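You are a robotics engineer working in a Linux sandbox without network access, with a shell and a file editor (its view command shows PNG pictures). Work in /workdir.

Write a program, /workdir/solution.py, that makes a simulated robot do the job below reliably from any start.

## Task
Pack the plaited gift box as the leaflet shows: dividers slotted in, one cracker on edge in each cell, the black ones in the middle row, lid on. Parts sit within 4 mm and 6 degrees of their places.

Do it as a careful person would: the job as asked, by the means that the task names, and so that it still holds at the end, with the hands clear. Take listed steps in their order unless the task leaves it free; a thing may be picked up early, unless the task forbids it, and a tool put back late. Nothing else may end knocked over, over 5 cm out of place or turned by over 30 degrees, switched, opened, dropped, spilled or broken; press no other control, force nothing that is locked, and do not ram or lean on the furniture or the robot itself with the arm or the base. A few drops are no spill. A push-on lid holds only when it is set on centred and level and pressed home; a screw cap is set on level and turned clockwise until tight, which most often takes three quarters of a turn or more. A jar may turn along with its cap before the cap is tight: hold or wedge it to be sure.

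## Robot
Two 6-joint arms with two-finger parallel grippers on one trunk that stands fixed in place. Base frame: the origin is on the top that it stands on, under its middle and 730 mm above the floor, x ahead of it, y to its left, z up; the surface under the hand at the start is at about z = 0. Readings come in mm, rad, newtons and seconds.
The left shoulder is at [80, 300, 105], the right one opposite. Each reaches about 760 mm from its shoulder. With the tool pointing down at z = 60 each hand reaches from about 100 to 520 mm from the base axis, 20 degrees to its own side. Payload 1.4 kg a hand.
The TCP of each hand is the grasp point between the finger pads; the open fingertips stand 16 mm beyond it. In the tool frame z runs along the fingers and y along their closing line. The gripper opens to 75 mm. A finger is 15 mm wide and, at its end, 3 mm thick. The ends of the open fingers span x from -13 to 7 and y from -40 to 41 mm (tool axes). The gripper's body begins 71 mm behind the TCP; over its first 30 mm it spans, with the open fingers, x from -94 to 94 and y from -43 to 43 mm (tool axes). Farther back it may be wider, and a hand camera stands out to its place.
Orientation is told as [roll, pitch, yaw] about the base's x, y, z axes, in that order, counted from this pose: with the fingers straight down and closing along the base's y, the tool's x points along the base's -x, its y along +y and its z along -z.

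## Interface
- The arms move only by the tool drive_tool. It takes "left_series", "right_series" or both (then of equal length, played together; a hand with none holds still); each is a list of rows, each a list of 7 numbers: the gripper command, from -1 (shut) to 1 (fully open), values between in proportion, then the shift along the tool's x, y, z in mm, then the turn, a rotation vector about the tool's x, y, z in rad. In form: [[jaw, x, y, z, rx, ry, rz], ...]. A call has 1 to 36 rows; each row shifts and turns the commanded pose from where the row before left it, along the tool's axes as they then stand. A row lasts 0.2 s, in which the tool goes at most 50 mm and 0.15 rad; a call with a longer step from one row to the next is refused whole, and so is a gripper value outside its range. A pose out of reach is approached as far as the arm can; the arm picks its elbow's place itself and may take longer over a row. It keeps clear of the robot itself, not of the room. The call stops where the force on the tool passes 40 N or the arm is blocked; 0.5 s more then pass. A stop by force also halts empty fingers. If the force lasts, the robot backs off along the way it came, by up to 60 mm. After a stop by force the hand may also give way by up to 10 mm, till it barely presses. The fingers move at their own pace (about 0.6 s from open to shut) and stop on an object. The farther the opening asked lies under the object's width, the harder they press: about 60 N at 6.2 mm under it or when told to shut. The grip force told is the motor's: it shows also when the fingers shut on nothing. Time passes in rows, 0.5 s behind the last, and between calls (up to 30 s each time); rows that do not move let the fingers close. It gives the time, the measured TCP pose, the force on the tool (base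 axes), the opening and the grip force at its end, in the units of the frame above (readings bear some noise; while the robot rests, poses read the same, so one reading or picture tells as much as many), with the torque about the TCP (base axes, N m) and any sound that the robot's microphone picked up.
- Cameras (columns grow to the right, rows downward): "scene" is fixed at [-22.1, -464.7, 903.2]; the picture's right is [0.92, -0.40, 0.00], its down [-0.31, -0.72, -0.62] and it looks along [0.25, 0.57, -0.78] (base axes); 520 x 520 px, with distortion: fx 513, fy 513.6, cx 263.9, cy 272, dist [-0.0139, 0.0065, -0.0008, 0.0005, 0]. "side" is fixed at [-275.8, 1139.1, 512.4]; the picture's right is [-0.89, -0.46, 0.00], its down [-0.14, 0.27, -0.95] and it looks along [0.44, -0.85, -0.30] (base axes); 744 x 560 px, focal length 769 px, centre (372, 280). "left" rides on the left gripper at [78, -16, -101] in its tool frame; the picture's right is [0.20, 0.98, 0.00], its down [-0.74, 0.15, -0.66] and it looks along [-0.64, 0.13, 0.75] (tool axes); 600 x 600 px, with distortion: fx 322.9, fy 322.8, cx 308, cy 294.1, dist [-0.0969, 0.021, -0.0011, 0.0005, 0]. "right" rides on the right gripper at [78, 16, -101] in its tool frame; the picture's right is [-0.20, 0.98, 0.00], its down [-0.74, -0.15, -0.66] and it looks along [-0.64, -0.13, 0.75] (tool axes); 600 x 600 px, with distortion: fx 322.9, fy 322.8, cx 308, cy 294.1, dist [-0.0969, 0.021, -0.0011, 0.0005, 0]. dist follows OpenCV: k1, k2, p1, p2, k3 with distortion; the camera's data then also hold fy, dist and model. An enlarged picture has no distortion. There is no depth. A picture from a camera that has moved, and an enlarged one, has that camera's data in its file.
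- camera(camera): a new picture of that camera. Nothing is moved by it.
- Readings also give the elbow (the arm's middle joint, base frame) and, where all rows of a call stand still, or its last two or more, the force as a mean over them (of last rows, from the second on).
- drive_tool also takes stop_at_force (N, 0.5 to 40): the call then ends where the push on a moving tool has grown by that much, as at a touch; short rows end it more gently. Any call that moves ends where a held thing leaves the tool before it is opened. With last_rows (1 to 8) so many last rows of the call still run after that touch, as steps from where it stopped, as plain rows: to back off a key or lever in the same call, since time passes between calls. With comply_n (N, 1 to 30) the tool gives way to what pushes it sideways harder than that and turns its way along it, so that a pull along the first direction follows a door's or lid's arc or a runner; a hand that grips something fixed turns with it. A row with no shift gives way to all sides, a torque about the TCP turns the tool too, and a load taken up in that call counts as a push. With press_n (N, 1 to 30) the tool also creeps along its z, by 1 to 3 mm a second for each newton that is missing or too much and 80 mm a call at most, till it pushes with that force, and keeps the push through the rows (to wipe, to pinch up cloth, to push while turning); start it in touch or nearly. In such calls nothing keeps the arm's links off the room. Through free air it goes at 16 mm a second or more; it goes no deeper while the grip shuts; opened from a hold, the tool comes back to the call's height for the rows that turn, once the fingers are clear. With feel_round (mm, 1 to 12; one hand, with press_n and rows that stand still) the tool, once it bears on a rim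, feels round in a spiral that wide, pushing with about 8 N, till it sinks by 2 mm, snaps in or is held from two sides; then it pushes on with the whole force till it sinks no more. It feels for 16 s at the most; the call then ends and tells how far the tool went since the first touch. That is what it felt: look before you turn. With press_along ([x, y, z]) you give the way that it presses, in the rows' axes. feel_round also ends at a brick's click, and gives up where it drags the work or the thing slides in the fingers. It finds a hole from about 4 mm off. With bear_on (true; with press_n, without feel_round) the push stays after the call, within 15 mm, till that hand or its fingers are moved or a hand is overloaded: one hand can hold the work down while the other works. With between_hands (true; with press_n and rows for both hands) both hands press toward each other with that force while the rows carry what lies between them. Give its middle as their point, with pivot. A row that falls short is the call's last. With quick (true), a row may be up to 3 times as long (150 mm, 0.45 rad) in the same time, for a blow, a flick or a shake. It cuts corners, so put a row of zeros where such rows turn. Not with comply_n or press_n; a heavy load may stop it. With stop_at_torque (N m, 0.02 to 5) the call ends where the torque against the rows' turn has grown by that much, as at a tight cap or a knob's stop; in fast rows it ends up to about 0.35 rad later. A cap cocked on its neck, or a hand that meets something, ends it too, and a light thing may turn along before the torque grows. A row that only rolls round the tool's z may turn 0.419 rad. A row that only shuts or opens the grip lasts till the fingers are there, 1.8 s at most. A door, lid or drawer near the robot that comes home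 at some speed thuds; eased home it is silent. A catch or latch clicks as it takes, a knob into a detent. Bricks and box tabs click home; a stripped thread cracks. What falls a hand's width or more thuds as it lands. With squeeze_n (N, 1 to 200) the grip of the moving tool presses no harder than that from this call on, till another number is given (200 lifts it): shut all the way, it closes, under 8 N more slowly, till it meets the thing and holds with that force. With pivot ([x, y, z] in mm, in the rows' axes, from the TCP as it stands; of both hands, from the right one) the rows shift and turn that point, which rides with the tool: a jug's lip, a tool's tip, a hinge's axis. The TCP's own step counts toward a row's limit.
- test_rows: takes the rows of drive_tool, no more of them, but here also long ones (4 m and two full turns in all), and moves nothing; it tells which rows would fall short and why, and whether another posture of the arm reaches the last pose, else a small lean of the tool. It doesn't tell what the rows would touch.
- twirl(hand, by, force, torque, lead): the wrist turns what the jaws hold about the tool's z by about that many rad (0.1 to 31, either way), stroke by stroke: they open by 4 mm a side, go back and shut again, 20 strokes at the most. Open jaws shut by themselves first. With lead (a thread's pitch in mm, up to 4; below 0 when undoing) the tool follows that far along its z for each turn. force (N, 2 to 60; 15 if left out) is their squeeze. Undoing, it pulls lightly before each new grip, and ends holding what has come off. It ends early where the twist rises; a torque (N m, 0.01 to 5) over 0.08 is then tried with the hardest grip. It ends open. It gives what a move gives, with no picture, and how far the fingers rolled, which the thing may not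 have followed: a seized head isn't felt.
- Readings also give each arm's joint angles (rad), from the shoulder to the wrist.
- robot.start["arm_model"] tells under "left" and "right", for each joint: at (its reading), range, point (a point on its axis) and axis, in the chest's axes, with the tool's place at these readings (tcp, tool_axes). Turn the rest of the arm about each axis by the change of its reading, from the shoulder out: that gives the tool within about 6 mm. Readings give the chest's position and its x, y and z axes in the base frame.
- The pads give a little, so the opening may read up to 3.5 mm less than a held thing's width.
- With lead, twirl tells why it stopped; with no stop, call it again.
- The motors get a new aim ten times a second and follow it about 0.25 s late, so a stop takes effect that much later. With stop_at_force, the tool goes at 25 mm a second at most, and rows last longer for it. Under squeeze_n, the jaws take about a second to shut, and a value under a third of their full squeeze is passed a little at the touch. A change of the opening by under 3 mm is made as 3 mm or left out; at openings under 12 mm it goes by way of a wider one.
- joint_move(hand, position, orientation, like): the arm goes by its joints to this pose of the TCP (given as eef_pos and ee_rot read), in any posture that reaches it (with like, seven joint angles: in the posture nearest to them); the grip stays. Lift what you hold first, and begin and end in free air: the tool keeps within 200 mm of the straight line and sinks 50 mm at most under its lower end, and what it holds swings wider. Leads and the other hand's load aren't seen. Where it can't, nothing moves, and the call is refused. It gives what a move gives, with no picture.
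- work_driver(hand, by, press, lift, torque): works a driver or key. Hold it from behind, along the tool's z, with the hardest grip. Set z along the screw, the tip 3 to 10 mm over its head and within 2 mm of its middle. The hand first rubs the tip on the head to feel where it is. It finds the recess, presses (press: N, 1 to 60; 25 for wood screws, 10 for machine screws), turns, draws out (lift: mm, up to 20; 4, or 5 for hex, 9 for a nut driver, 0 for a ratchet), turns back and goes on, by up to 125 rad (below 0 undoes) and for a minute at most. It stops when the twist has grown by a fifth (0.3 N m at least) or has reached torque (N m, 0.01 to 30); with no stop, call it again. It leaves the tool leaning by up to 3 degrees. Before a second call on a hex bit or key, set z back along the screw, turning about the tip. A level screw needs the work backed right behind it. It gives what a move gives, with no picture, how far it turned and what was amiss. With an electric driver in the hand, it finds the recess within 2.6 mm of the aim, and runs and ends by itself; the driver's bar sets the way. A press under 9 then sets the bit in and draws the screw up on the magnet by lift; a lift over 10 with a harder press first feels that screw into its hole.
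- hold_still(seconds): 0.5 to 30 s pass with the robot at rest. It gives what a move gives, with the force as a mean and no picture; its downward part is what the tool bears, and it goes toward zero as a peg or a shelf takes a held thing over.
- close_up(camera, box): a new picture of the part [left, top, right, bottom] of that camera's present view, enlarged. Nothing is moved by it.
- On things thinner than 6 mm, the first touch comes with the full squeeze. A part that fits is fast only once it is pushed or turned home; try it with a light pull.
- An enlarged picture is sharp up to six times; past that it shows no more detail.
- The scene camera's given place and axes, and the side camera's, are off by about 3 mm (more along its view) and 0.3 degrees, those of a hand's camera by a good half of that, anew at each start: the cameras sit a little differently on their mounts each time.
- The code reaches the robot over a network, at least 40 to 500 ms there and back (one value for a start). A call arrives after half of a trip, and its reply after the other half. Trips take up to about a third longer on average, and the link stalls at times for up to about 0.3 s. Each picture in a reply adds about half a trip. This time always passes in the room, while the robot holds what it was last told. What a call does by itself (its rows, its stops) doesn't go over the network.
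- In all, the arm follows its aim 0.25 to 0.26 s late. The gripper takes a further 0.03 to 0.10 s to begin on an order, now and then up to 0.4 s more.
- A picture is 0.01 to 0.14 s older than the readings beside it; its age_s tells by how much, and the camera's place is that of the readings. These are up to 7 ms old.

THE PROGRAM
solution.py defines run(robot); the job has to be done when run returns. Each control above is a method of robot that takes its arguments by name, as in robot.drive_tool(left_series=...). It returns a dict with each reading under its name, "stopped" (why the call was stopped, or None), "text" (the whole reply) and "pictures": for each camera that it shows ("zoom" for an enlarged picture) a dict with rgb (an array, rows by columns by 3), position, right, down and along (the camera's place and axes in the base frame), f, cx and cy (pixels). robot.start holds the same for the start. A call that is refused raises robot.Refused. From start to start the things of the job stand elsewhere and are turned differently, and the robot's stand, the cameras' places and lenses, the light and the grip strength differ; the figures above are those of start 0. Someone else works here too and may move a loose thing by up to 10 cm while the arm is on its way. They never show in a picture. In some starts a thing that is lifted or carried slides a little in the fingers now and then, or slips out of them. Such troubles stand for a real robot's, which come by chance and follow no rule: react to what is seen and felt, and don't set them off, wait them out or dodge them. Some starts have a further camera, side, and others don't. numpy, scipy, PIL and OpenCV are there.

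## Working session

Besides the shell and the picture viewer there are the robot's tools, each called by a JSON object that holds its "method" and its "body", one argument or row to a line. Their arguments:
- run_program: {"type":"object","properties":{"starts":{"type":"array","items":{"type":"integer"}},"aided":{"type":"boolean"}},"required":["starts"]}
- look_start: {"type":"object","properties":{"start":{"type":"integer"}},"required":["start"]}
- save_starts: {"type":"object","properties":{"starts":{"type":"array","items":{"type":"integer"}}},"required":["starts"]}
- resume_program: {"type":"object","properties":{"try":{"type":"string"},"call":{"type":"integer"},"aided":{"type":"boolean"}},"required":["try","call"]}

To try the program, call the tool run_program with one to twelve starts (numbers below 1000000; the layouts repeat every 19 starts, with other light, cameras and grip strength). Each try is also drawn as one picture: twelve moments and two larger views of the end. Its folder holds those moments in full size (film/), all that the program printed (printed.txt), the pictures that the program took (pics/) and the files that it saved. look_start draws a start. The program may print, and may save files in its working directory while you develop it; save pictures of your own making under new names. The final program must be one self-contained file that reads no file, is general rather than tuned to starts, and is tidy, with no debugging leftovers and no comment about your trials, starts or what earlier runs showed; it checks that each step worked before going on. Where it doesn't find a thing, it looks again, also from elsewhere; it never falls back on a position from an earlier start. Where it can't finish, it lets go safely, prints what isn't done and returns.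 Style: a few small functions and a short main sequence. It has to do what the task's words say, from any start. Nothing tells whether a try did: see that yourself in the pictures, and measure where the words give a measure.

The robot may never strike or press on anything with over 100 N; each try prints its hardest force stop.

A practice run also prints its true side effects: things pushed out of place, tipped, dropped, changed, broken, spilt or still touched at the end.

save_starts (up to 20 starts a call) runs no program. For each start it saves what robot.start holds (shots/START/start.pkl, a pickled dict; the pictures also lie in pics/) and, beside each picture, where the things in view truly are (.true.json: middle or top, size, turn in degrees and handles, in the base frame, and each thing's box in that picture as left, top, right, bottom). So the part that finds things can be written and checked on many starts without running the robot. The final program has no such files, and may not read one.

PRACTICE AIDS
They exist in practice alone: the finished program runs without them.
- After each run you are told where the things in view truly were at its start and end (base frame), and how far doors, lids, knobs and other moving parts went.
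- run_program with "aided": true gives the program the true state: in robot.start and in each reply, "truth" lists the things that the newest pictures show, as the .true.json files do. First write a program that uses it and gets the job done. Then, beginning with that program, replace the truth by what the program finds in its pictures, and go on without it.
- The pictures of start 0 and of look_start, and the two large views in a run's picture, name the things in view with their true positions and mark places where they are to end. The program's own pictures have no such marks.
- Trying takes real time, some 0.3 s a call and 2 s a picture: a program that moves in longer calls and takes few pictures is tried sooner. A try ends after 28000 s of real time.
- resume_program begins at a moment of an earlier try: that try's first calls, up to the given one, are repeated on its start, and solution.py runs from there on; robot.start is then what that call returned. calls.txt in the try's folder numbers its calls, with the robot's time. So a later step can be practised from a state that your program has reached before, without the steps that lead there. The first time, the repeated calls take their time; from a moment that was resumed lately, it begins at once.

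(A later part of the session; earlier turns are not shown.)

```bash
cd /workdir; cat dev/build.sh; wc -l dev/p*.py; cat dev/p1_geom.py dev/p2_models.py
```

```text
#!/bin/bash
cd /workdir/dev
if [ "$1" = clean ]; then cat p1_geom.py p2_models.py p3_vision.py p4_arm.py p5_plan.py p6_job.py | grep -v '^ *note(\|^ *scene_shot(' > ../solution.py
else cat p1_geom.py p2_models.py p3_vision.py p4_arm.py p5_plan.py dbg.py p6_job.py "$@" > ../solution.py; fi
python3 -m py_compile ../solution.py && wc -l ../solution.py
   97 dev/p1_geom.py
  200 dev/p2_models.py
  261 dev/p3_vision.py
  242 dev/p4_arm.py
  183 dev/p5_plan.py
  467 dev/p6_job.py
    3 dev/patch1.py
 1453 total
"""Packs the plaited gift box: long dividers, short divider, black, yellow and pink crackers, lid.

Every thing has a small model of coloured convex parts. The scene camera finds the things; the hand
camera fits the same models before each grip and while a part is lowered, because the arm's own
readings are too rough for the slots. Lengths are in mm, angles in rad, poses are 4 x 4 matrices.
"""
import collections
import contextlib
import functools
import itertools

import cv2
import numpy as np
from scipy.ndimage import gaussian_filter1d
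from scipy.spatial import ConvexHull, KDTree
from scipy.spatial.transform import Rotation

inv = np.linalg.inv
norm = np.linalg.norm


class Hopeless(Exception):
    """The job cannot be finished."""


class Trouble(Exception):
    """A step did not work out, but may do so at another attempt."""


class Lost(Trouble):
    """The thing given as its argument is not where it was last seen."""

    def __str__(self):
        return f'the {self.args[0].name} cannot be seen where expected'


class Slipped(Trouble):
    """The part has left the fingers, at the spot given as its argument."""

    def __str__(self):
        return 'it slips out of the fingers'


# ---------------------------------------------------------------- poses

def frame(shift=(0, 0, 0), turn=(0, 0, 0)):
    pose = np.eye(4)
    pose[:3, :3] = cv2.Rodrigues(np.array(turn, float))[0]
    pose[:3, 3] = shift
    return pose


def upright(shift, yaw):
    return frame(shift, (0, 0, yaw))


def above(pose, height):
    return frame((0, 0, height)) @ pose


def turn_of(pose):
    return Rotation.from_matrix(pose[:3, :3]).as_rotvec()


def yaw_of(pose):
    return np.arctan2(pose[1, 0], pose[0, 0])


def levelled(pose, height=0.0):
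    return upright((*pose[:2, 3], height), yaw_of(pose))


def mapped(pose, points):
    return np.asarray(points, float) @ pose[:3, :3].T + pose[:3, 3]


def gap(pose, other, points):
    """How far these points of a thing at pose lie from those at the other pose, at most."""
    return norm(mapped(pose, points) - mapped(other, points), axis=1).max()


def frames(shifts, turns):
    poses = np.tile(np.eye(4), (len(shifts), 1, 1))
    poses[:, :3, 3], poses[:, :3, :3] = shifts, turns.as_matrix()
    return poses


def scatter(spot, reach, count):
    """Poses turned anyhow, within reach of a spot."""
    random = np.random.default_rng(0)
    return frames(spot + random.uniform(-1, 1, (count, 3)) * reach, Rotation.random(count, random))


BOTH_WAYS = (np.eye(4), upright((0, 0, 0), np.pi))
DOWN, NOWHERE = frame(turn=(0, np.pi, 0)), frame((0, 0, 5000))


# ---------------------------------------------------------------- models of the things

# Colours are log(red / green), log(green / blue) and a quarter of log(green).
COLOUR = {name: np.array(value) for name, value in dict(
    table=(0.25, 0.22, 1.12), straw=(0.14, 0.42, 1.28), red=(0.85, 0.20, 1.02), cream=(0.05, 0.11, 1.30),
    brown=(0.42, 0.45, 1.18), oak=(0.30, 0.36, 1.13), black=(0.35, 0.03, 0.95), yellow=(0.15, 0.55, 1.30),
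    pink=(0.50, 0.12, 1.25), grey=(0.02, 0.0, 1.03), dark=(0.25, 0.22, 0.9), shade=(0.30, 0.30, 0.85)).items()}
MIX = np.float32([[1, 0, 0], [-1, 1, 0.25], [0, -1, 0]])

# How a part looks, in evened colours and grain: the mean and the spread.
LOOKS = {'black': ((0.40, 0.14, -0.45, -0.10), (0.055, 0.075, 0.10, 0.06)),
         'yellow': ((0.31, 0.73, -0.04, -0.105), (0.075, 0.10, 0.115, 0.045)),
         'pink': ((0.75, 0.26, -0.12, -0.11), (0.14, 0.065, 0.115, 0.04)),
         'long': ((0.18, 0.31, 0.03, -0.225), (0.065, 0.10, 0.17, 0.075)),
         'short': ((0.50, 0.43, -0.28, -0.2), (0.045, 0.065, 0.10, 0.05)),
         'lid': ((0.38, 0.53, -0.04, -0.16), (0.17, 0.09, 0.16, 0.045))}


def faces(hull):
    return np.unique(hull.equations.round(5) + 0.0, axis=0).astype(np.float32)


def skin(hull, count):
    """Points spread evenly over a hull, and their normals."""
    facets = hull.points[hull.simplices]
    areas = norm(np.cross(facets[:, 1] - facets[:, 0], facets[:, 2] - facets[:, 0]), axis=1)
    shares = (np.arange(int(count))[:, None] * (0.8192, 0.6710, 0.5497) + 0.5) % 1
    index = np.searchsorted(np.cumsum(areas) / areas.sum(), shares[:, 0])
    a, b = np.sqrt(shares[:, 1:2]), shares[:, 2:]
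    return (1 - a) * facets[index, 0] + a * (1 - b) * facets[index, 1] + a * b * facets[index, 2], hull.equations[index, :3]


class Shape:
    """Convex parts with their colours, points along their edges and round their red tiles, and a cloud all over them."""

    def __init__(self, parts, tiles=()):
        self.corners = np.vstack([corners for corners, _ in parts])
        self.middle = (self.corners.min(0) + self.corners.max(0)) / 2
        self.parts, edges, skins = [], [], []
        for corners, colour in parts:
            hull = ConvexHull(corners)
            planes = hull.equations
            self.parts.append((faces(hull), COLOUR[colour]))
            skins.append(skin(hull, hull.area / 50)[0])
            edges += [(*corners[np.intersect1d(hull.simplices[i], hull.simplices[j])], np.zeros(3))
                      for i, row in enumerate(hull.neighbors) for j in row
                      if j > i and planes[i, :3] @ planes[j, :3] < 0.99]
        edges += [(tile[i - 1], tile[i], (tile[i - 2] - tile[i - 1]) / 2) for tile in tiles for i in range(4)]
        marks = []
        for a, b, inward in edges:
            count = max(3, int(norm(b - a) / 3))
            marks += [(a + (b - a) * (i + 0.5) / count, (b - a) / norm(b - a), inward) for i in range(count)]
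        self.points, self.tangents, self.inward = np.array(marks).transpose(1, 0, 2)
        self.cloud = np.vstack([self.points[::2], *skins])


class Thing:
    """A thing at its present pose. Its holder is what it stands in, or the thing itself."""

    def __init__(self, name, shape, pose):
        self.name, self.shape, self.pose, self.holder = name, shape, pose, self

    def corners(self):
        return mapped(self.pose, self.shape.corners)

    def middle(self):
        return mapped(self.pose, self.shape.middle)


def cuboid(x, y, z):
    return np.array(list(itertools.product(x, y, z)), float)


def slab(a, b, z):
    return cuboid((-a, a), (-b, b), z)


def walls(a, b, thick, z):
    return [wall for s in (-1, 1) for wall in (cuboid((-a, a), (s * b, s * (b - thick)), z),
                                               cuboid((s * a, s * (a - thick)), (-b, b), z))]


def plate(outline, half=1.5):
    return np.array([(x, y, z) for x, z in outline for y in (-half, half)], float)


def painted(colour, solids):
    return [(solid, colour) for solid in solids]


def red_tiles(corner, across, up, columns, rows, phase=1):
    """The whole red tiles of a twill panel: the third strip from each side; on walls only the level ones."""
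    spans = [(i, j, 2, 1) for j in (2, rows - 3) for i in range(columns - 1) if (i - j) % 4 == phase]
    if rows > 8:
        spans = [span for span in spans if 2 < span[0] < columns - 4]
        spans += [(i, j, 1, 2) for i in (2, columns - 3) for j in range(3, rows - 4) if (i - j + 1) % 4 == phase]
    steps = np.array([np.divide(across, columns), np.divide(up, rows)])
    return [corner + np.array([(i, j), (i + w, j), (i + w, j + h), (i, j + h)]) @ steps for i, j, w, h in spans]


def wall_tiles(a, b, thick, z, columns, inside=False):
    """Red tiles on the outer or the inner faces of four walls."""
    x, y, up = (thick - a, thick - b, z[1] - z[0]) if inside else (a, b, z[1] - z[0])
    return [tile for s in (-1, 1) for tile in
            red_tiles((-a * s, -y * s, z[0]), (2 * a * s, 0, 0), (0, 0, up), columns[0], 8)
            + red_tiles((-x * s, (b - thick) * s, z[0]), (0, 2 * (thick - b) * s, 0), (0, 0, up), columns[1], 8)]


TABLE_MIDDLE, TABLE_REACH = np.array([305, 0, 30]), np.array([245, 750, 30])
FLOOR, LEDGE, RIM, RADIUS = 9.5, 41.0, 58.0, 33.5
JIG = Shape(painted('oak', [slab(104.5, 76, (0, 6))] + [stop * (s, s, 1) for s in (-1, 1) for stop in (
    cuboid((-59, 59), (56, 75.5), (6, 18)), cuboid((84, 103), (-39.5, 39.5), (6, 18)))]))
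BOX = Shape(painted('straw', walls(83, 55, 4, (6, RIM)) + walls(88, 60, 5, (LEDGE - 6, LEDGE)) + [slab(82, 54, (6, FLOOR))]),
            red_tiles((-83, -55, FLOOR), (166, 0, 0), (0, 110, 0), 28, 18, phase=3)
            + wall_tiles(83.25, 55.25, 4.25, (FLOOR, 57.3), (28, 17)) + wall_tiles(83, 55, 4, (FLOOR, 57.3), (28, 17), inside=True))
LID = Shape(painted('straw', [slab(87, 59, (0, 47)), slab(38.5, 8, (59, 71))]
                    + [cuboid((22 * s, 34 * s), (-6, 6), (47, 59)) for s in (-1, 1)]),
            red_tiles((-87, -59, 47.25), (174, 0, 0), (0, 118, 0), 29, 20) + wall_tiles(87.25, 59.25, 3.25, (-0.5, 43.5), (29, 19)))
LONG = Shape(painted('cream', [plate([(2, 0), (75, 0), (78, 3), (78, 41), (75, 44), (5, 44), (2, 40)]) * (s, 1, 1)
                               for s in (-1, 1)] + [slab(2, 1.5, (0, 22))]))
SHORT = Shape(painted('brown', [plate([(-50, 22), (50, 22), (50, 41), (47, 44), (-47, 44), (-50, 41)]),
                                slab(15.5, 1.5, (0, 22))]
                      + [plate([(19.5, 0), (47, 0), (50, 3), (50, 22), (19.5, 22)]) * (s, 1, 1) for s in (-1, 1)]))
BLOCK = Shape(painted('oak', [cuboid((-50, 50), y, (0, 16.2)) * (1, s, 1) for y in ((2, 36), (40, 55)) for s in (-1, 1)])
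              + painted('shade', [slab(49, 2, (0, 14)) + (0, y, 0) for y in (-38, 0, 38)]))
STAND = Shape(painted('straw', walls(39.8, 72, 3.9, (0, 34.3)) + [slab(39, 70, (0, 5))]
                      + [slab(39, 1.5, (0, 34.3)) + (0, y, 0) for y in (-42, -14, 14, 42)]))
CIRCLE = np.array([(np.cos(a), np.sin(a)) for a in np.arange(0.5, 12) * np.pi / 6])
CRACKER = {colour: Shape([(np.vstack([plate(33 * CIRCLE, 6), plate(29 * CIRCLE, 10.5)]), colour)]) for colour in ('black', 'yellow', 'pink')}
DIVIDERS = ('long', 'short')
# The room behind the box that is left to the leaflet's easel.
EASEL = Shape(painted('cream', [np.vstack([cuboid((-220, 220), (260, 420), [0]), cuboid((-220, 220), [420], [245])])]))

# What is sought on the table: how many of it, and the ways in which it may be filled.
SOUGHT = {
    'box': (1, [[('box', BOX, 0, 0), ('jig', JIG, 0, 0)]]),
    'lid': (1, [[('lid', LID, 0, 0)]]),
    'stand': (2, [[('stand', STAND, 0, 0)] + [(colour, CRACKER[colour], y, 5 + RADIUS) for colour, y in zip(CRACKER, places)]
                  for places in ((-56, 0, 56), (0, 56, -56), (-56, 56, 0))]),
    'block': (1, [[('block', BLOCK, 0, 0), ('short', SHORT, -38, 5), ('long', LONG, 0, 5), ('long', LONG, 38, 5)]])}

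ACROSS = upright((0, 0, FLOOR), np.pi / 2)
# The leaflet's steps: a part's name and its place in the box, whose y points away from the robot.
STEPS = ([('long', frame((0, y, FLOOR))) for y in (17.5, -17.5)] + [('short', ACROSS)]
         + [(colour, frame((x, y, FLOOR + RADIUS))) for colour, y in (('black', 0), ('yellow', 35), ('pink', -35))
            for x in (-40.25, 40.25)] + [('lid', frame((0, 0, LEDGE)))])

# The places in which a holder keeps a part upright.
SEATS = ([('stand', name, frame((0, y, 5 + RADIUS))) for name in CRACKER for y in range(-56, 57, 28)]
         + [('block', name, frame((0, y, 5))) for name in DIVIDERS for y in (-38, 0, 38)]
         + [('box', other, place) for name, place in STEPS for other in (CRACKER if name in CRACKER else [name])])

# The ways in which a part comes to rest on the table or the box's floor.
RESTS = {'lid': [np.eye(4)], **dict.fromkeys(DIVIDERS, [frame((0, 0, 1.5), (np.pi / 2, 0, 0)), np.eye(4), frame((0, 0, FLOOR))]),
         **dict.fromkeys(CRACKER, [frame((0, 0, 11.5), (np.pi / 2, 0, 0)), frame((0, 0, RADIUS))])}

# A grip, in the part's axes: the hand's pose, its way back, the part's width there, the opening on the way in,
# whether the part can be packed so, and its merit.
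Grip = collections.namedtuple('Grip', 'pose back width opening packs merit')


def grips(spots, width, tilts=(-0.3, 0, 0.3), packs=False, merit=0):
    """Grips with the fingertips at these poses, whose y is the closing line and whose z is the way back."""
    return [Grip(way @ spot @ frame(turn=(0, -tilt, 0)) @ DOWN @ frame((1.5, 0, -16)), (way @ spot)[:3, 2], width,
                 min(width + slack, 75), packs, merit + slack / 30 - abs(tilt - 0.2 * packs))
            for way in BOTH_WAYS for spot in spots for tilt in tilts for slack in (20, 11.5)]


def either_end(x, y, z, turn):
    return [frame((end * x, y, z), turn) @ way for end in (-1, 1) for way in BOTH_WAYS]


def divider_grips(x, z, tilt, half):
    """By the faces from above; else by the edges, square or aslant, or by the faces from below or from an end."""
    return (grips([frame((x, 0, z))], 3, np.arange(-0.1, tilt + 0.01, 0.05), packs=True)
            + grips(either_end(half * 0.72, 5.5, 22, (np.pi / 2, 0, 0)), 44)
            + grips([spot @ frame((0, 0, -14)) for slant in (-0.45, 0.45)
                     for spot in either_end(half * 0.72, 0, 22, (np.pi / 2 + slant, 0, 0))], 42, merit=-0.5)
            + grips(either_end(half * 0.7, 0, 17, (0, np.pi, 0)), 3)
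            + grips([frame((half - 18, 0, 22), (0, np.pi / 2, 0)) @ way for way in BOTH_WAYS], 3))


# How a part is handled: its grips, the opening at which it is let go, the height over its place at which it begins
# to enter, and the turns that leave it the same.
Handling = collections.namedtuple('Handling', 'grips release entry spins', defaults=[[np.eye(4)]])
HANDLING = {'long': Handling(divider_grips(-8, 27, 0.5, 78), 13, 49), 'short': Handling(divider_grips(0, 33, 0.35, 50), 13, 48),
            'lid': Handling(grips([frame((0, 0, 55))], 16, np.arange(-0.1, 0.61, 0.05), packs=True)
                            + grips([frame((0, 57.5, 20), (0, np.pi, 0)) @ way for way in BOTH_WAYS], 3), 30, RIM - LEDGE),
            **dict.fromkeys(CRACKER, Handling(grips([frame((0, 0, 17))], 23, np.arange(-0.35, 0.61, 0.05), packs=True)
                                              + grips([frame((0, 0, 22))], 23, np.arange(-0.3, 0.61, 0.1), packs=True, merit=-0.4)
                                              + grips([frame((0, 9, 0), (np.pi / 2, 0, 0))], 68), 27, 44,
                                              [frame(turn=(0, turn, 0)) for turn in np.arange(12) * np.pi / 6]))}

# The lid goes on with one corner first: its height, how far it stands out at that corner, and its share of the slant.
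LID_WAY = [(height, 1.5, 1) for height in (52, 45, 39, 34, 29, 25, 22)] + [
    (20.5, 0.3, 1), (19, -0.5, 1), (15, -0.5, 1), (11, -0.3, 0.6), (8, 0, 0.2), (5, 0, 0)]
# Where a part is tried again, along and across its place, when it does not go in.
OFFSETS = [(0, 0), (0, 0), (2, 0), (-2, 0), (1, 1.5), (-1, -1.5), (-1, 1.5), (1, -1.5), (3.5, 0), (-3.5, 0)]
```

```bash
cd /workdir; cat dev/p3_vision.py
```

```text
# ---------------------------------------------------------------- seeing

def camera_pose(picture):
    pose = frame(picture['position'])
    pose[:3, :3] = Rotation.from_matrix(np.c_[picture['right'], picture['down'], picture['along']]).as_matrix()
    return pose


class View:
    """A picture in the colours of COLOUR, its camera, and a mask of what the robot hides."""

    def __init__(self, picture):
        self.pose = camera_pose(picture)
        self.lens = np.array([[picture['f'], 0, picture['cx'] - 0.5],
                              [0, picture.get('fy', picture['f']), picture['cy'] - 0.5], [0, 0, 1]])
        logs = np.log(cv2.GaussianBlur(picture['rgb'].astype(np.float32), (0, 0), 0.7) + 6)
        self.colours = logs @ MIX
        self.clear = np.ones(logs.shape[:2], np.uint8)

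    def pixels(self, points):
        seen = (points - self.pose[:3, 3]) @ (self.pose[:3, :3] @ self.lens.T)
        return seen[..., :2] / np.maximum(seen[..., 2:], 1.0)

    def rays(self, pixels):
        return np.c_[pixels, np.ones(len(pixels))] @ inv(self.lens).T @ self.pose[:3, :3].T

    def hide(self, solids):
        for corners in solids:
            if mapped(inv(self.pose), corners)[:, 2].max() > 0:
                cv2.fillConvexPoly(self.clear, cv2.convexHull(self.pixels(corners).clip(-9e3, 9e3).astype(np.int32)), 0)

    def shows(self, pixels):
        return pick(self.clear, pixels, cv2.INTER_NEAREST, cv2.BORDER_CONSTANT) > 0


def pick(image, pixels, blend=cv2.INTER_LINEAR, border=cv2.BORDER_REPLICATE):
    grid = pixels.astype(np.float32).reshape(len(pixels), -1, 2)
    return cv2.remap(image, grid, None, blend, borderMode=border).reshape(pixels.shape[:-1] + image.shape[2:])


def cast(view, things, pixels):
    """Depth and colour that the models give at these pixels."""
    rays = view.rays(pixels)
    depth = np.full(len(rays), np.inf, np.float32)
    colour = np.tile(COLOUR['table'], (len(rays), 1))
    for thing in things:
        axes = thing.pose[:3, :3]
        eye, local = (view.pose[:3, 3] - thing.pose[:3, 3]) @ axes, (rays @ axes).T.astype(np.float32)
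        for planes, paint in thing.shape.parts:
            slope = planes[:, :3] @ local + np.float32(1e-9)
            cross = -(planes[:, :3] @ eye + planes[:, 3]).astype(np.float32)[:, None] / slope
            entries = np.where(slope < 0, cross, 0)
            entry = entries.max(0)
            hit = np.flatnonzero((entry > 0) & (entry < np.where(slope > 0, cross, np.inf).min(0)) & (entry < depth))
            depth[hit], colour[hit] = entry[hit], paint
            colour[hit, 2] += 0.1 * (planes[entries[:, hit].argmax(0), :3] @ axes[2] - 1)
    return depth, colour


def visible_edges(view, group, others):
    """Edge points of the group that should show: place, pixel, tangent, normal and the colour step across."""
    points = np.vstack([mapped(thing.pose, thing.shape.points) for thing in group])
    tangents = np.vstack([thing.shape.tangents @ thing.pose[:3, :3].T for thing in group])
    inward = np.vstack([thing.shape.inward @ thing.pose[:3, :3].T for thing in group])
    pixels, things = view.pixels(points), [*group, *others]
    keep = view.shows(pixels)
    keep[keep] = cast(view, things, pixels[keep])[0] > (points[keep] - view.pose[:3, 3]) @ view.pose[:3, 2] - 1
    points, pixels, inward = points[keep], pixels[keep], inward[keep]
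    along = view.pixels(points + tangents[keep]) - pixels
    normal = along[:, ::-1] * (1, -1) / (norm(along, axis=1, keepdims=True) + 1e-9)
    step = cast(view, things, pixels + 1.2 * normal)[1] - cast(view, things, pixels - 1.2 * normal)[1]
    side = ((view.pixels(points + inward) - pixels) * normal).sum(1, keepdims=True)
    step = np.where(inward.any(1, keepdims=True), np.sign(side) * (abs(side) > 1) * (COLOUR['red'] - COLOUR['straw']), step)
    keep = norm(step, axis=1) > 0.05
    return points[keep], pixels[keep], along[keep], normal[keep], step[keep]


def edge_profiles(view, pixels, along, normal, step, reach):
    """Across each edge point: offsets, the size of the expected colour step there, and how like it that is."""
    offsets = np.arange(-reach - 1, reach + 1.1, 0.5)
    line = pixels[:, None] + normal[:, None] * offsets[:, None]
    colours = sum(pick(view.colours, line + shift * along[:, None]) for shift in (-0.7, 0, 0.7)) / 3
    change, size = colours[:, 4:] - colours[:, :-4], norm(step, axis=1, keepdims=True)
    strength = np.einsum('nkc,nc->nk', change, step / size).clip(0)
    likeness = np.tanh(2 * strength / np.maximum(size, 0.15)) * strength ** 2 / ((change ** 2).sum(2) + 1e-5)
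    return offsets[2:-2], strength, likeness * view.shows(line[:, 2:-2])


def search_edges(offsets, likeness, gain, done, blurs):
    """The best of many small pose changes, each drawn toward the edges near it."""
    rows, squares = np.arange(len(gain)), np.einsum('ni,nj->nij', gain, gain).reshape(-1, 36)
    trials = np.random.default_rng(0).normal(size=(2000, 6)) * 0.8
    for blur, count in zip(blurs, (50, 20, 8)):
        mass = gaussian_filter1d(likeness, 2 * blur, axis=1, mode='constant') + 1e-6
        middle = gaussian_filter1d(likeness * offsets, 2 * blur, axis=1, mode='constant') / mass
        for _ in range(12):
            index = np.rint((trials @ gain.T - offsets[0]) * 2).astype(int).clip(0, len(offsets) - 1)
            index = index[np.argsort(-mass[rows, index].sum(1))[:count]]
            weight, hold = mass[rows, index] / mass[rows, index].mean(1, keepdims=True), 4 * blur ** 2
            trials = np.linalg.solve((weight @ squares).reshape(-1, 6, 6) + hold * np.eye(6),
                                     ((weight * middle[rows, index]) @ gain - hold * done)[..., None])[..., 0]
    return trials[0]


def settle_edges(offsets, strength, likeness, gain, done):
    """The pose change that lays the edge points on the nearest peaks, by robust least squares."""
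    before, here, after = strength[:, :-2], strength[:, 1:-1], strength[:, 2:]
    peak = (here >= after) & (here > before)
    places = offsets[1:-1] + 0.25 * peak * (after - before) / np.maximum(2 * here - after - before, 1e-6)
    change, rows = np.zeros(6), np.arange(len(gain))
    for width in np.repeat(np.geomspace(offsets[-1] / 2, 0.7, 4), 3):
        weights = (likeness[:, 1:-1] * peak / (1 + ((places - (gain @ change)[:, None]) / width) ** 2)) ** 2
        best = weights.argmax(1)
        weighted = gain * weights[rows, best, None]
        change = np.linalg.solve(weighted.T @ gain + np.eye(6), places[rows, best] @ weighted - done)
    return change


def moved(group, motion):
    return [Thing(thing.name, thing.shape, motion @ thing.pose) for thing in group]


def fit(view, group, others, pivot, spread, tries=1, blur=1.5):
    """Lays the group's edges on the picture. Returns the motion that does so and a score from 0 to 1.

    spread is how far the group may be off, as shifts and turns along the axes of pivot.
    """
    def motion(amount):
        return pivot @ frame(*(amount * spread).reshape(2, 3)) @ inv(pivot)

    def refine(done):
        for stage in range(4):
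            now = motion(done)
            points, pixels, along, normal, step = visible_edges(view, moved(group, now), others)
            if len(points) < 12:
                return 0.0, done
            gain = np.array([((view.pixels(mapped(motion(done + nudge) @ inv(now), points)) - pixels) * normal).sum(1)
                             for nudge in 0.01 * np.eye(6)]).T / 0.01
            reach = round(np.clip(2.5 * np.percentile(norm(gain, axis=1), 80), 6, 90) if stage == 0 else blur * (5 - stage))
            offsets, strength, likeness = edge_profiles(view, pixels, along, normal, step, reach)
            weight = np.minimum(norm(step, axis=1, keepdims=True) / 0.25, 1)
            likeness = likeness * weight
            change = (search_edges(offsets, likeness, gain, done, blur * np.array([3.3, 2, 1])) if stage == 0
                      else settle_edges(offsets, strength, likeness, gain, done))
            done = done + change
        return (likeness * (abs(offsets - (gain @ change)[:, None]) <= blur / 2)).max(1).sum() / weight.sum(), done

    starts = np.random.default_rng(1).normal(size=(tries, 6)) * 0.7 * np.sign(np.arange(tries))[:, None]
    score, done = max(map(refine, starts), key=lambda result: result[0] - 0.001 * result[1] @ result[1])
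    return motion(done), score


def resemblance(view, soft, group, others=(), shifts=np.zeros((1, 3))):
    """For each shift of the group, how like its colours the softened picture is there, from -1 to 1."""
    outline = view.pixels(np.vstack([thing.corners() for thing in group]))
    middle, half = (outline.max(0) + outline.min(0)) / 2, np.ptp(outline, axis=0) * 0.55
    pixels = middle + half * ((np.arange(220)[:, None] * (0.7549, 0.5698) + 0.5) % 1 * 2 - 1)
    rays, eye = view.rays(pixels), view.pose[:3, 3]
    depth, colour = cast(view, [*group, *others], pixels)
    points = eye + rays * np.minimum(depth, eye[2] / np.maximum(-rays[:, 2], 0.1))[:, None]
    spots = view.pixels(points + shifts[:, None])
    shown = view.shows(spots)[..., None].astype(np.float32)
    seen, model = (shown * (values - (shown * values).sum(1, keepdims=True) / (shown.sum(1, keepdims=True) + 1e-3))
                   for values in (pick(soft, spots), colour.astype(np.float32)))
    return 2 * (seen * model).sum((1, 2)) / ((seen ** 2 + model ** 2 + 0.05 * (1 - shown)).sum((1, 2)) + 1e-3)


def scan(view, group, centres, others=()):
    """Seeks an upright group within 100 mm of the centres. Returns its likeliest places as (score, group)."""
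    def placed(pose):
        return moved(group, pose @ inv(group[0].pose))

    def refined(pose, reach, tries):
        motion, score = fit(view, placed(pose), others, pose, np.array([reach, reach, 1, 0.004, 0.004, 0.14]), tries)
        guess = placed(levelled(motion @ pose))
        return score + resemblance(view, soft, guess, others)[0] / 4, guess

    distance = norm(np.mean(centres, axis=0) - view.pose[:3, 3])
    soft = cv2.GaussianBlur(view.colours, (0, 0), 3.5 * view.lens[0, 0] / distance)
    shifts, guesses, poses = cuboid(np.arange(-96, 97, 12), np.arange(-96, 97, 12), [0]), [], []
    for centre, yaw in itertools.product(centres, np.arange(24) * np.pi / 12):
        scores = resemblance(view, soft, placed(upright(centre, yaw)), shifts=shifts)
        guesses.append((scores.max(), upright(centre + shifts[scores.argmax()], yaw)))
    for _, pose in sorted(guesses, key=lambda guess: -guess[0]):
        if all(norm((pose - other)[:2] * (60, 60, 0, 1)) > 35 for other in poses):
            poses.append(pose)
    found = [refined(pose, 8, 2) for pose in poses[:16]]
    best = max(found, key=lambda place: place[0])[1][0].pose
    return found + [refined(best @ way, 20, 5) for way in BOTH_WAYS]


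def evened(colours):
    """Colours with the cameras' bleaching of bright places undone."""
    return np.log(-np.log(1 - np.exp(colours @ inv(MIX)).clip(1, 258) / 266)) @ MIX


def evidence(view, part, others):
    """At half size: how much each pixel speaks for a part and against the other things, and the depth of those."""
    light = view.colours[..., 2]
    grain = cv2.medianBlur(cv2.GaussianBlur(abs(light - cv2.GaussianBlur(light, (0, 0), 3)), (0, 0), 2), 5)
    seen = np.dstack([evened(cv2.GaussianBlur(view.colours, (0, 0), 1.5)), np.log(9 * grain + 0.05) / 10])[::2, ::2]
    pixels = 2.0 * np.indices(seen.shape[:2])[::-1].reshape(2, -1).T
    depth, known, rays = (values.reshape(seen.shape[:2] + (-1,)) for values in (*cast(view, others, pixels), view.rays(pixels)))
    ground = view.pose[:3, 3] + rays * np.minimum(depth, view.pose[2, 3] / np.maximum(-rays[..., 2:], 0.01))
    on_table, on_robot = (abs(ground - TABLE_MIDDLE) < TABLE_REACH)[..., :2].all(2), (abs(abs(ground[..., :2]) - (0, 300)) < 120).all(2)
    valid = (view.clear[::2, ::2] > 0) & on_table & ~on_robot
    surfaces, rest = (known @ (100, 10, 20)).round(), np.full(valid.shape, 2.3)
    if valid.any():
        seen[..., :3] -= np.median((seen[..., :3] - evened(known))[valid], axis=0)
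    guessed = cast(view, [part], pixels)[0].reshape(valid.shape) < depth[..., 0]
    look, spread = np.array(LOOKS[part.name])
    if (guessed & valid).sum() > 50:
        look = look + (np.median(seen[guessed & valid], axis=0) - look).clip(-spread, spread)
    blown = cv2.GaussianBlur(light, (0, 0), 1.5)[::2, ::2] > np.log(254) / 4

    def likelihood(where, mean, spread, sample):
        """The log of how likely these pixels are on a surface; blown out ones as likely as they are common in its sample."""
        plain = -5 * np.log1p((((seen[where] - mean) / spread) ** 2).sum(-1) / 6) - np.log(spread).sum()
        return np.where(blown[where], 6.2 + np.log(blown[sample].sum() / (sample.sum() + 20) + 0.02), plain)

    own = likelihood(..., look, spread, guessed & valid)
    bare = valid & (cv2.dilate(np.uint8(guessed), np.ones((3, 3))) == 0)
    for surface in np.unique(surfaces[bare]):
        sample, near = bare & (surfaces == surface), cv2.dilate(np.uint8(surfaces == surface), np.ones((5, 5))) > 0
        mean = np.median(seen[sample], axis=0)
        spread = np.hypot(1.48 * np.median(abs(seen[sample] - mean), axis=0), 0.03)
        rest[near] = np.maximum(rest[near], likelihood(near, mean, spread, sample))
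    return view, np.float32(np.dstack([valid * np.tanh((own - rest) / 2), np.minimum(depth, 9e3)]))


def coverage(view, clue, spots, normals, seeds):
    """For each set of points on a hull, how much of the evidence they cover: about -1 to 1 if they are as far off as their seed."""
    rays = spots - view.pose[:3, 3]
    like, behind = pick(clue, view.pixels(spots) / 2, border=cv2.BORDER_CONSTANT).transpose(2, 0, 1)
    area = (-(normals * rays).sum(2)).clip(0) / norm(rays, axis=2) ** 3 * ((seeds - view.pose)[:, None, :3, 3] ** 2).sum(2)
    return 4 * (like * area * (rays @ view.pose[:3, 2] < behind + 4)).mean(1)


def hunt(clues, shape, seeds, spread, obstacles=()):
    """The pose near one of the seeds at which a shape's outline fits the evidence best, and a score.

    The rows of spread are the shifts and turns by which it may be off. It has to rest on the table or the obstacles.
    """
    hull, random = ConvexHull(shape.corners - shape.middle), np.random.default_rng(0)
    (points, normals), planes = skin(hull, 2000), faces(hull)
    seeds, amounts = np.array(seeds) @ frame(shape.middle), np.zeros((len(seeds), 6))
    for keep, step, count in np.geomspace((min(60 + len(seeds) / 50, 600), 1, 30), (15, 0.05, 2000), 16):
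        poses = seeds @ frames((amounts @ spread)[:, :3], Rotation.from_rotvec((amounts @ spread)[:, 3:]))
        lowest = (poses[:, 2, :3] @ hull.points.T).min(1)
        poses[:, 2, 3] = np.maximum(poses[:, 2, 3], -lowest - 1)
        axes, places = poses[:, :3, :3], poses[:, None, :3, 3]
        spots, facing = (vectors[:int(count)] @ axes.transpose(0, 2, 1) for vectors in (points, normals))
        scores = np.mean([coverage(*clue, spots + places, facing, seeds) for clue in clues], axis=0) - 0.0005 * (amounts ** 2).sum(1)
        if len(obstacles) and len(poses) < 2000:
            room = np.array([(planes[:, :3] @ local.T + planes[:, 3:]).max(0) for local in np.float32((obstacles - places) @ axes)])
            scores -= 0.003 * (-room - 0.5).clip(0, 4).sum(1) + 0.01 * (np.minimum(room.min(1), poses[:, 2, 3] + lowest) - 2).clip(0)
        best = np.repeat(np.resize(np.argsort(-scores)[:int(keep)], int(keep)), 8)
        seeds, amounts = seeds[best], amounts[best] + random.normal(size=(len(best), 6)) * step * (np.arange(len(best)) % 8 / 5)[:, None]
    return poses[best[0]] @ frame(-shape.middle), scores[best[0]]
```

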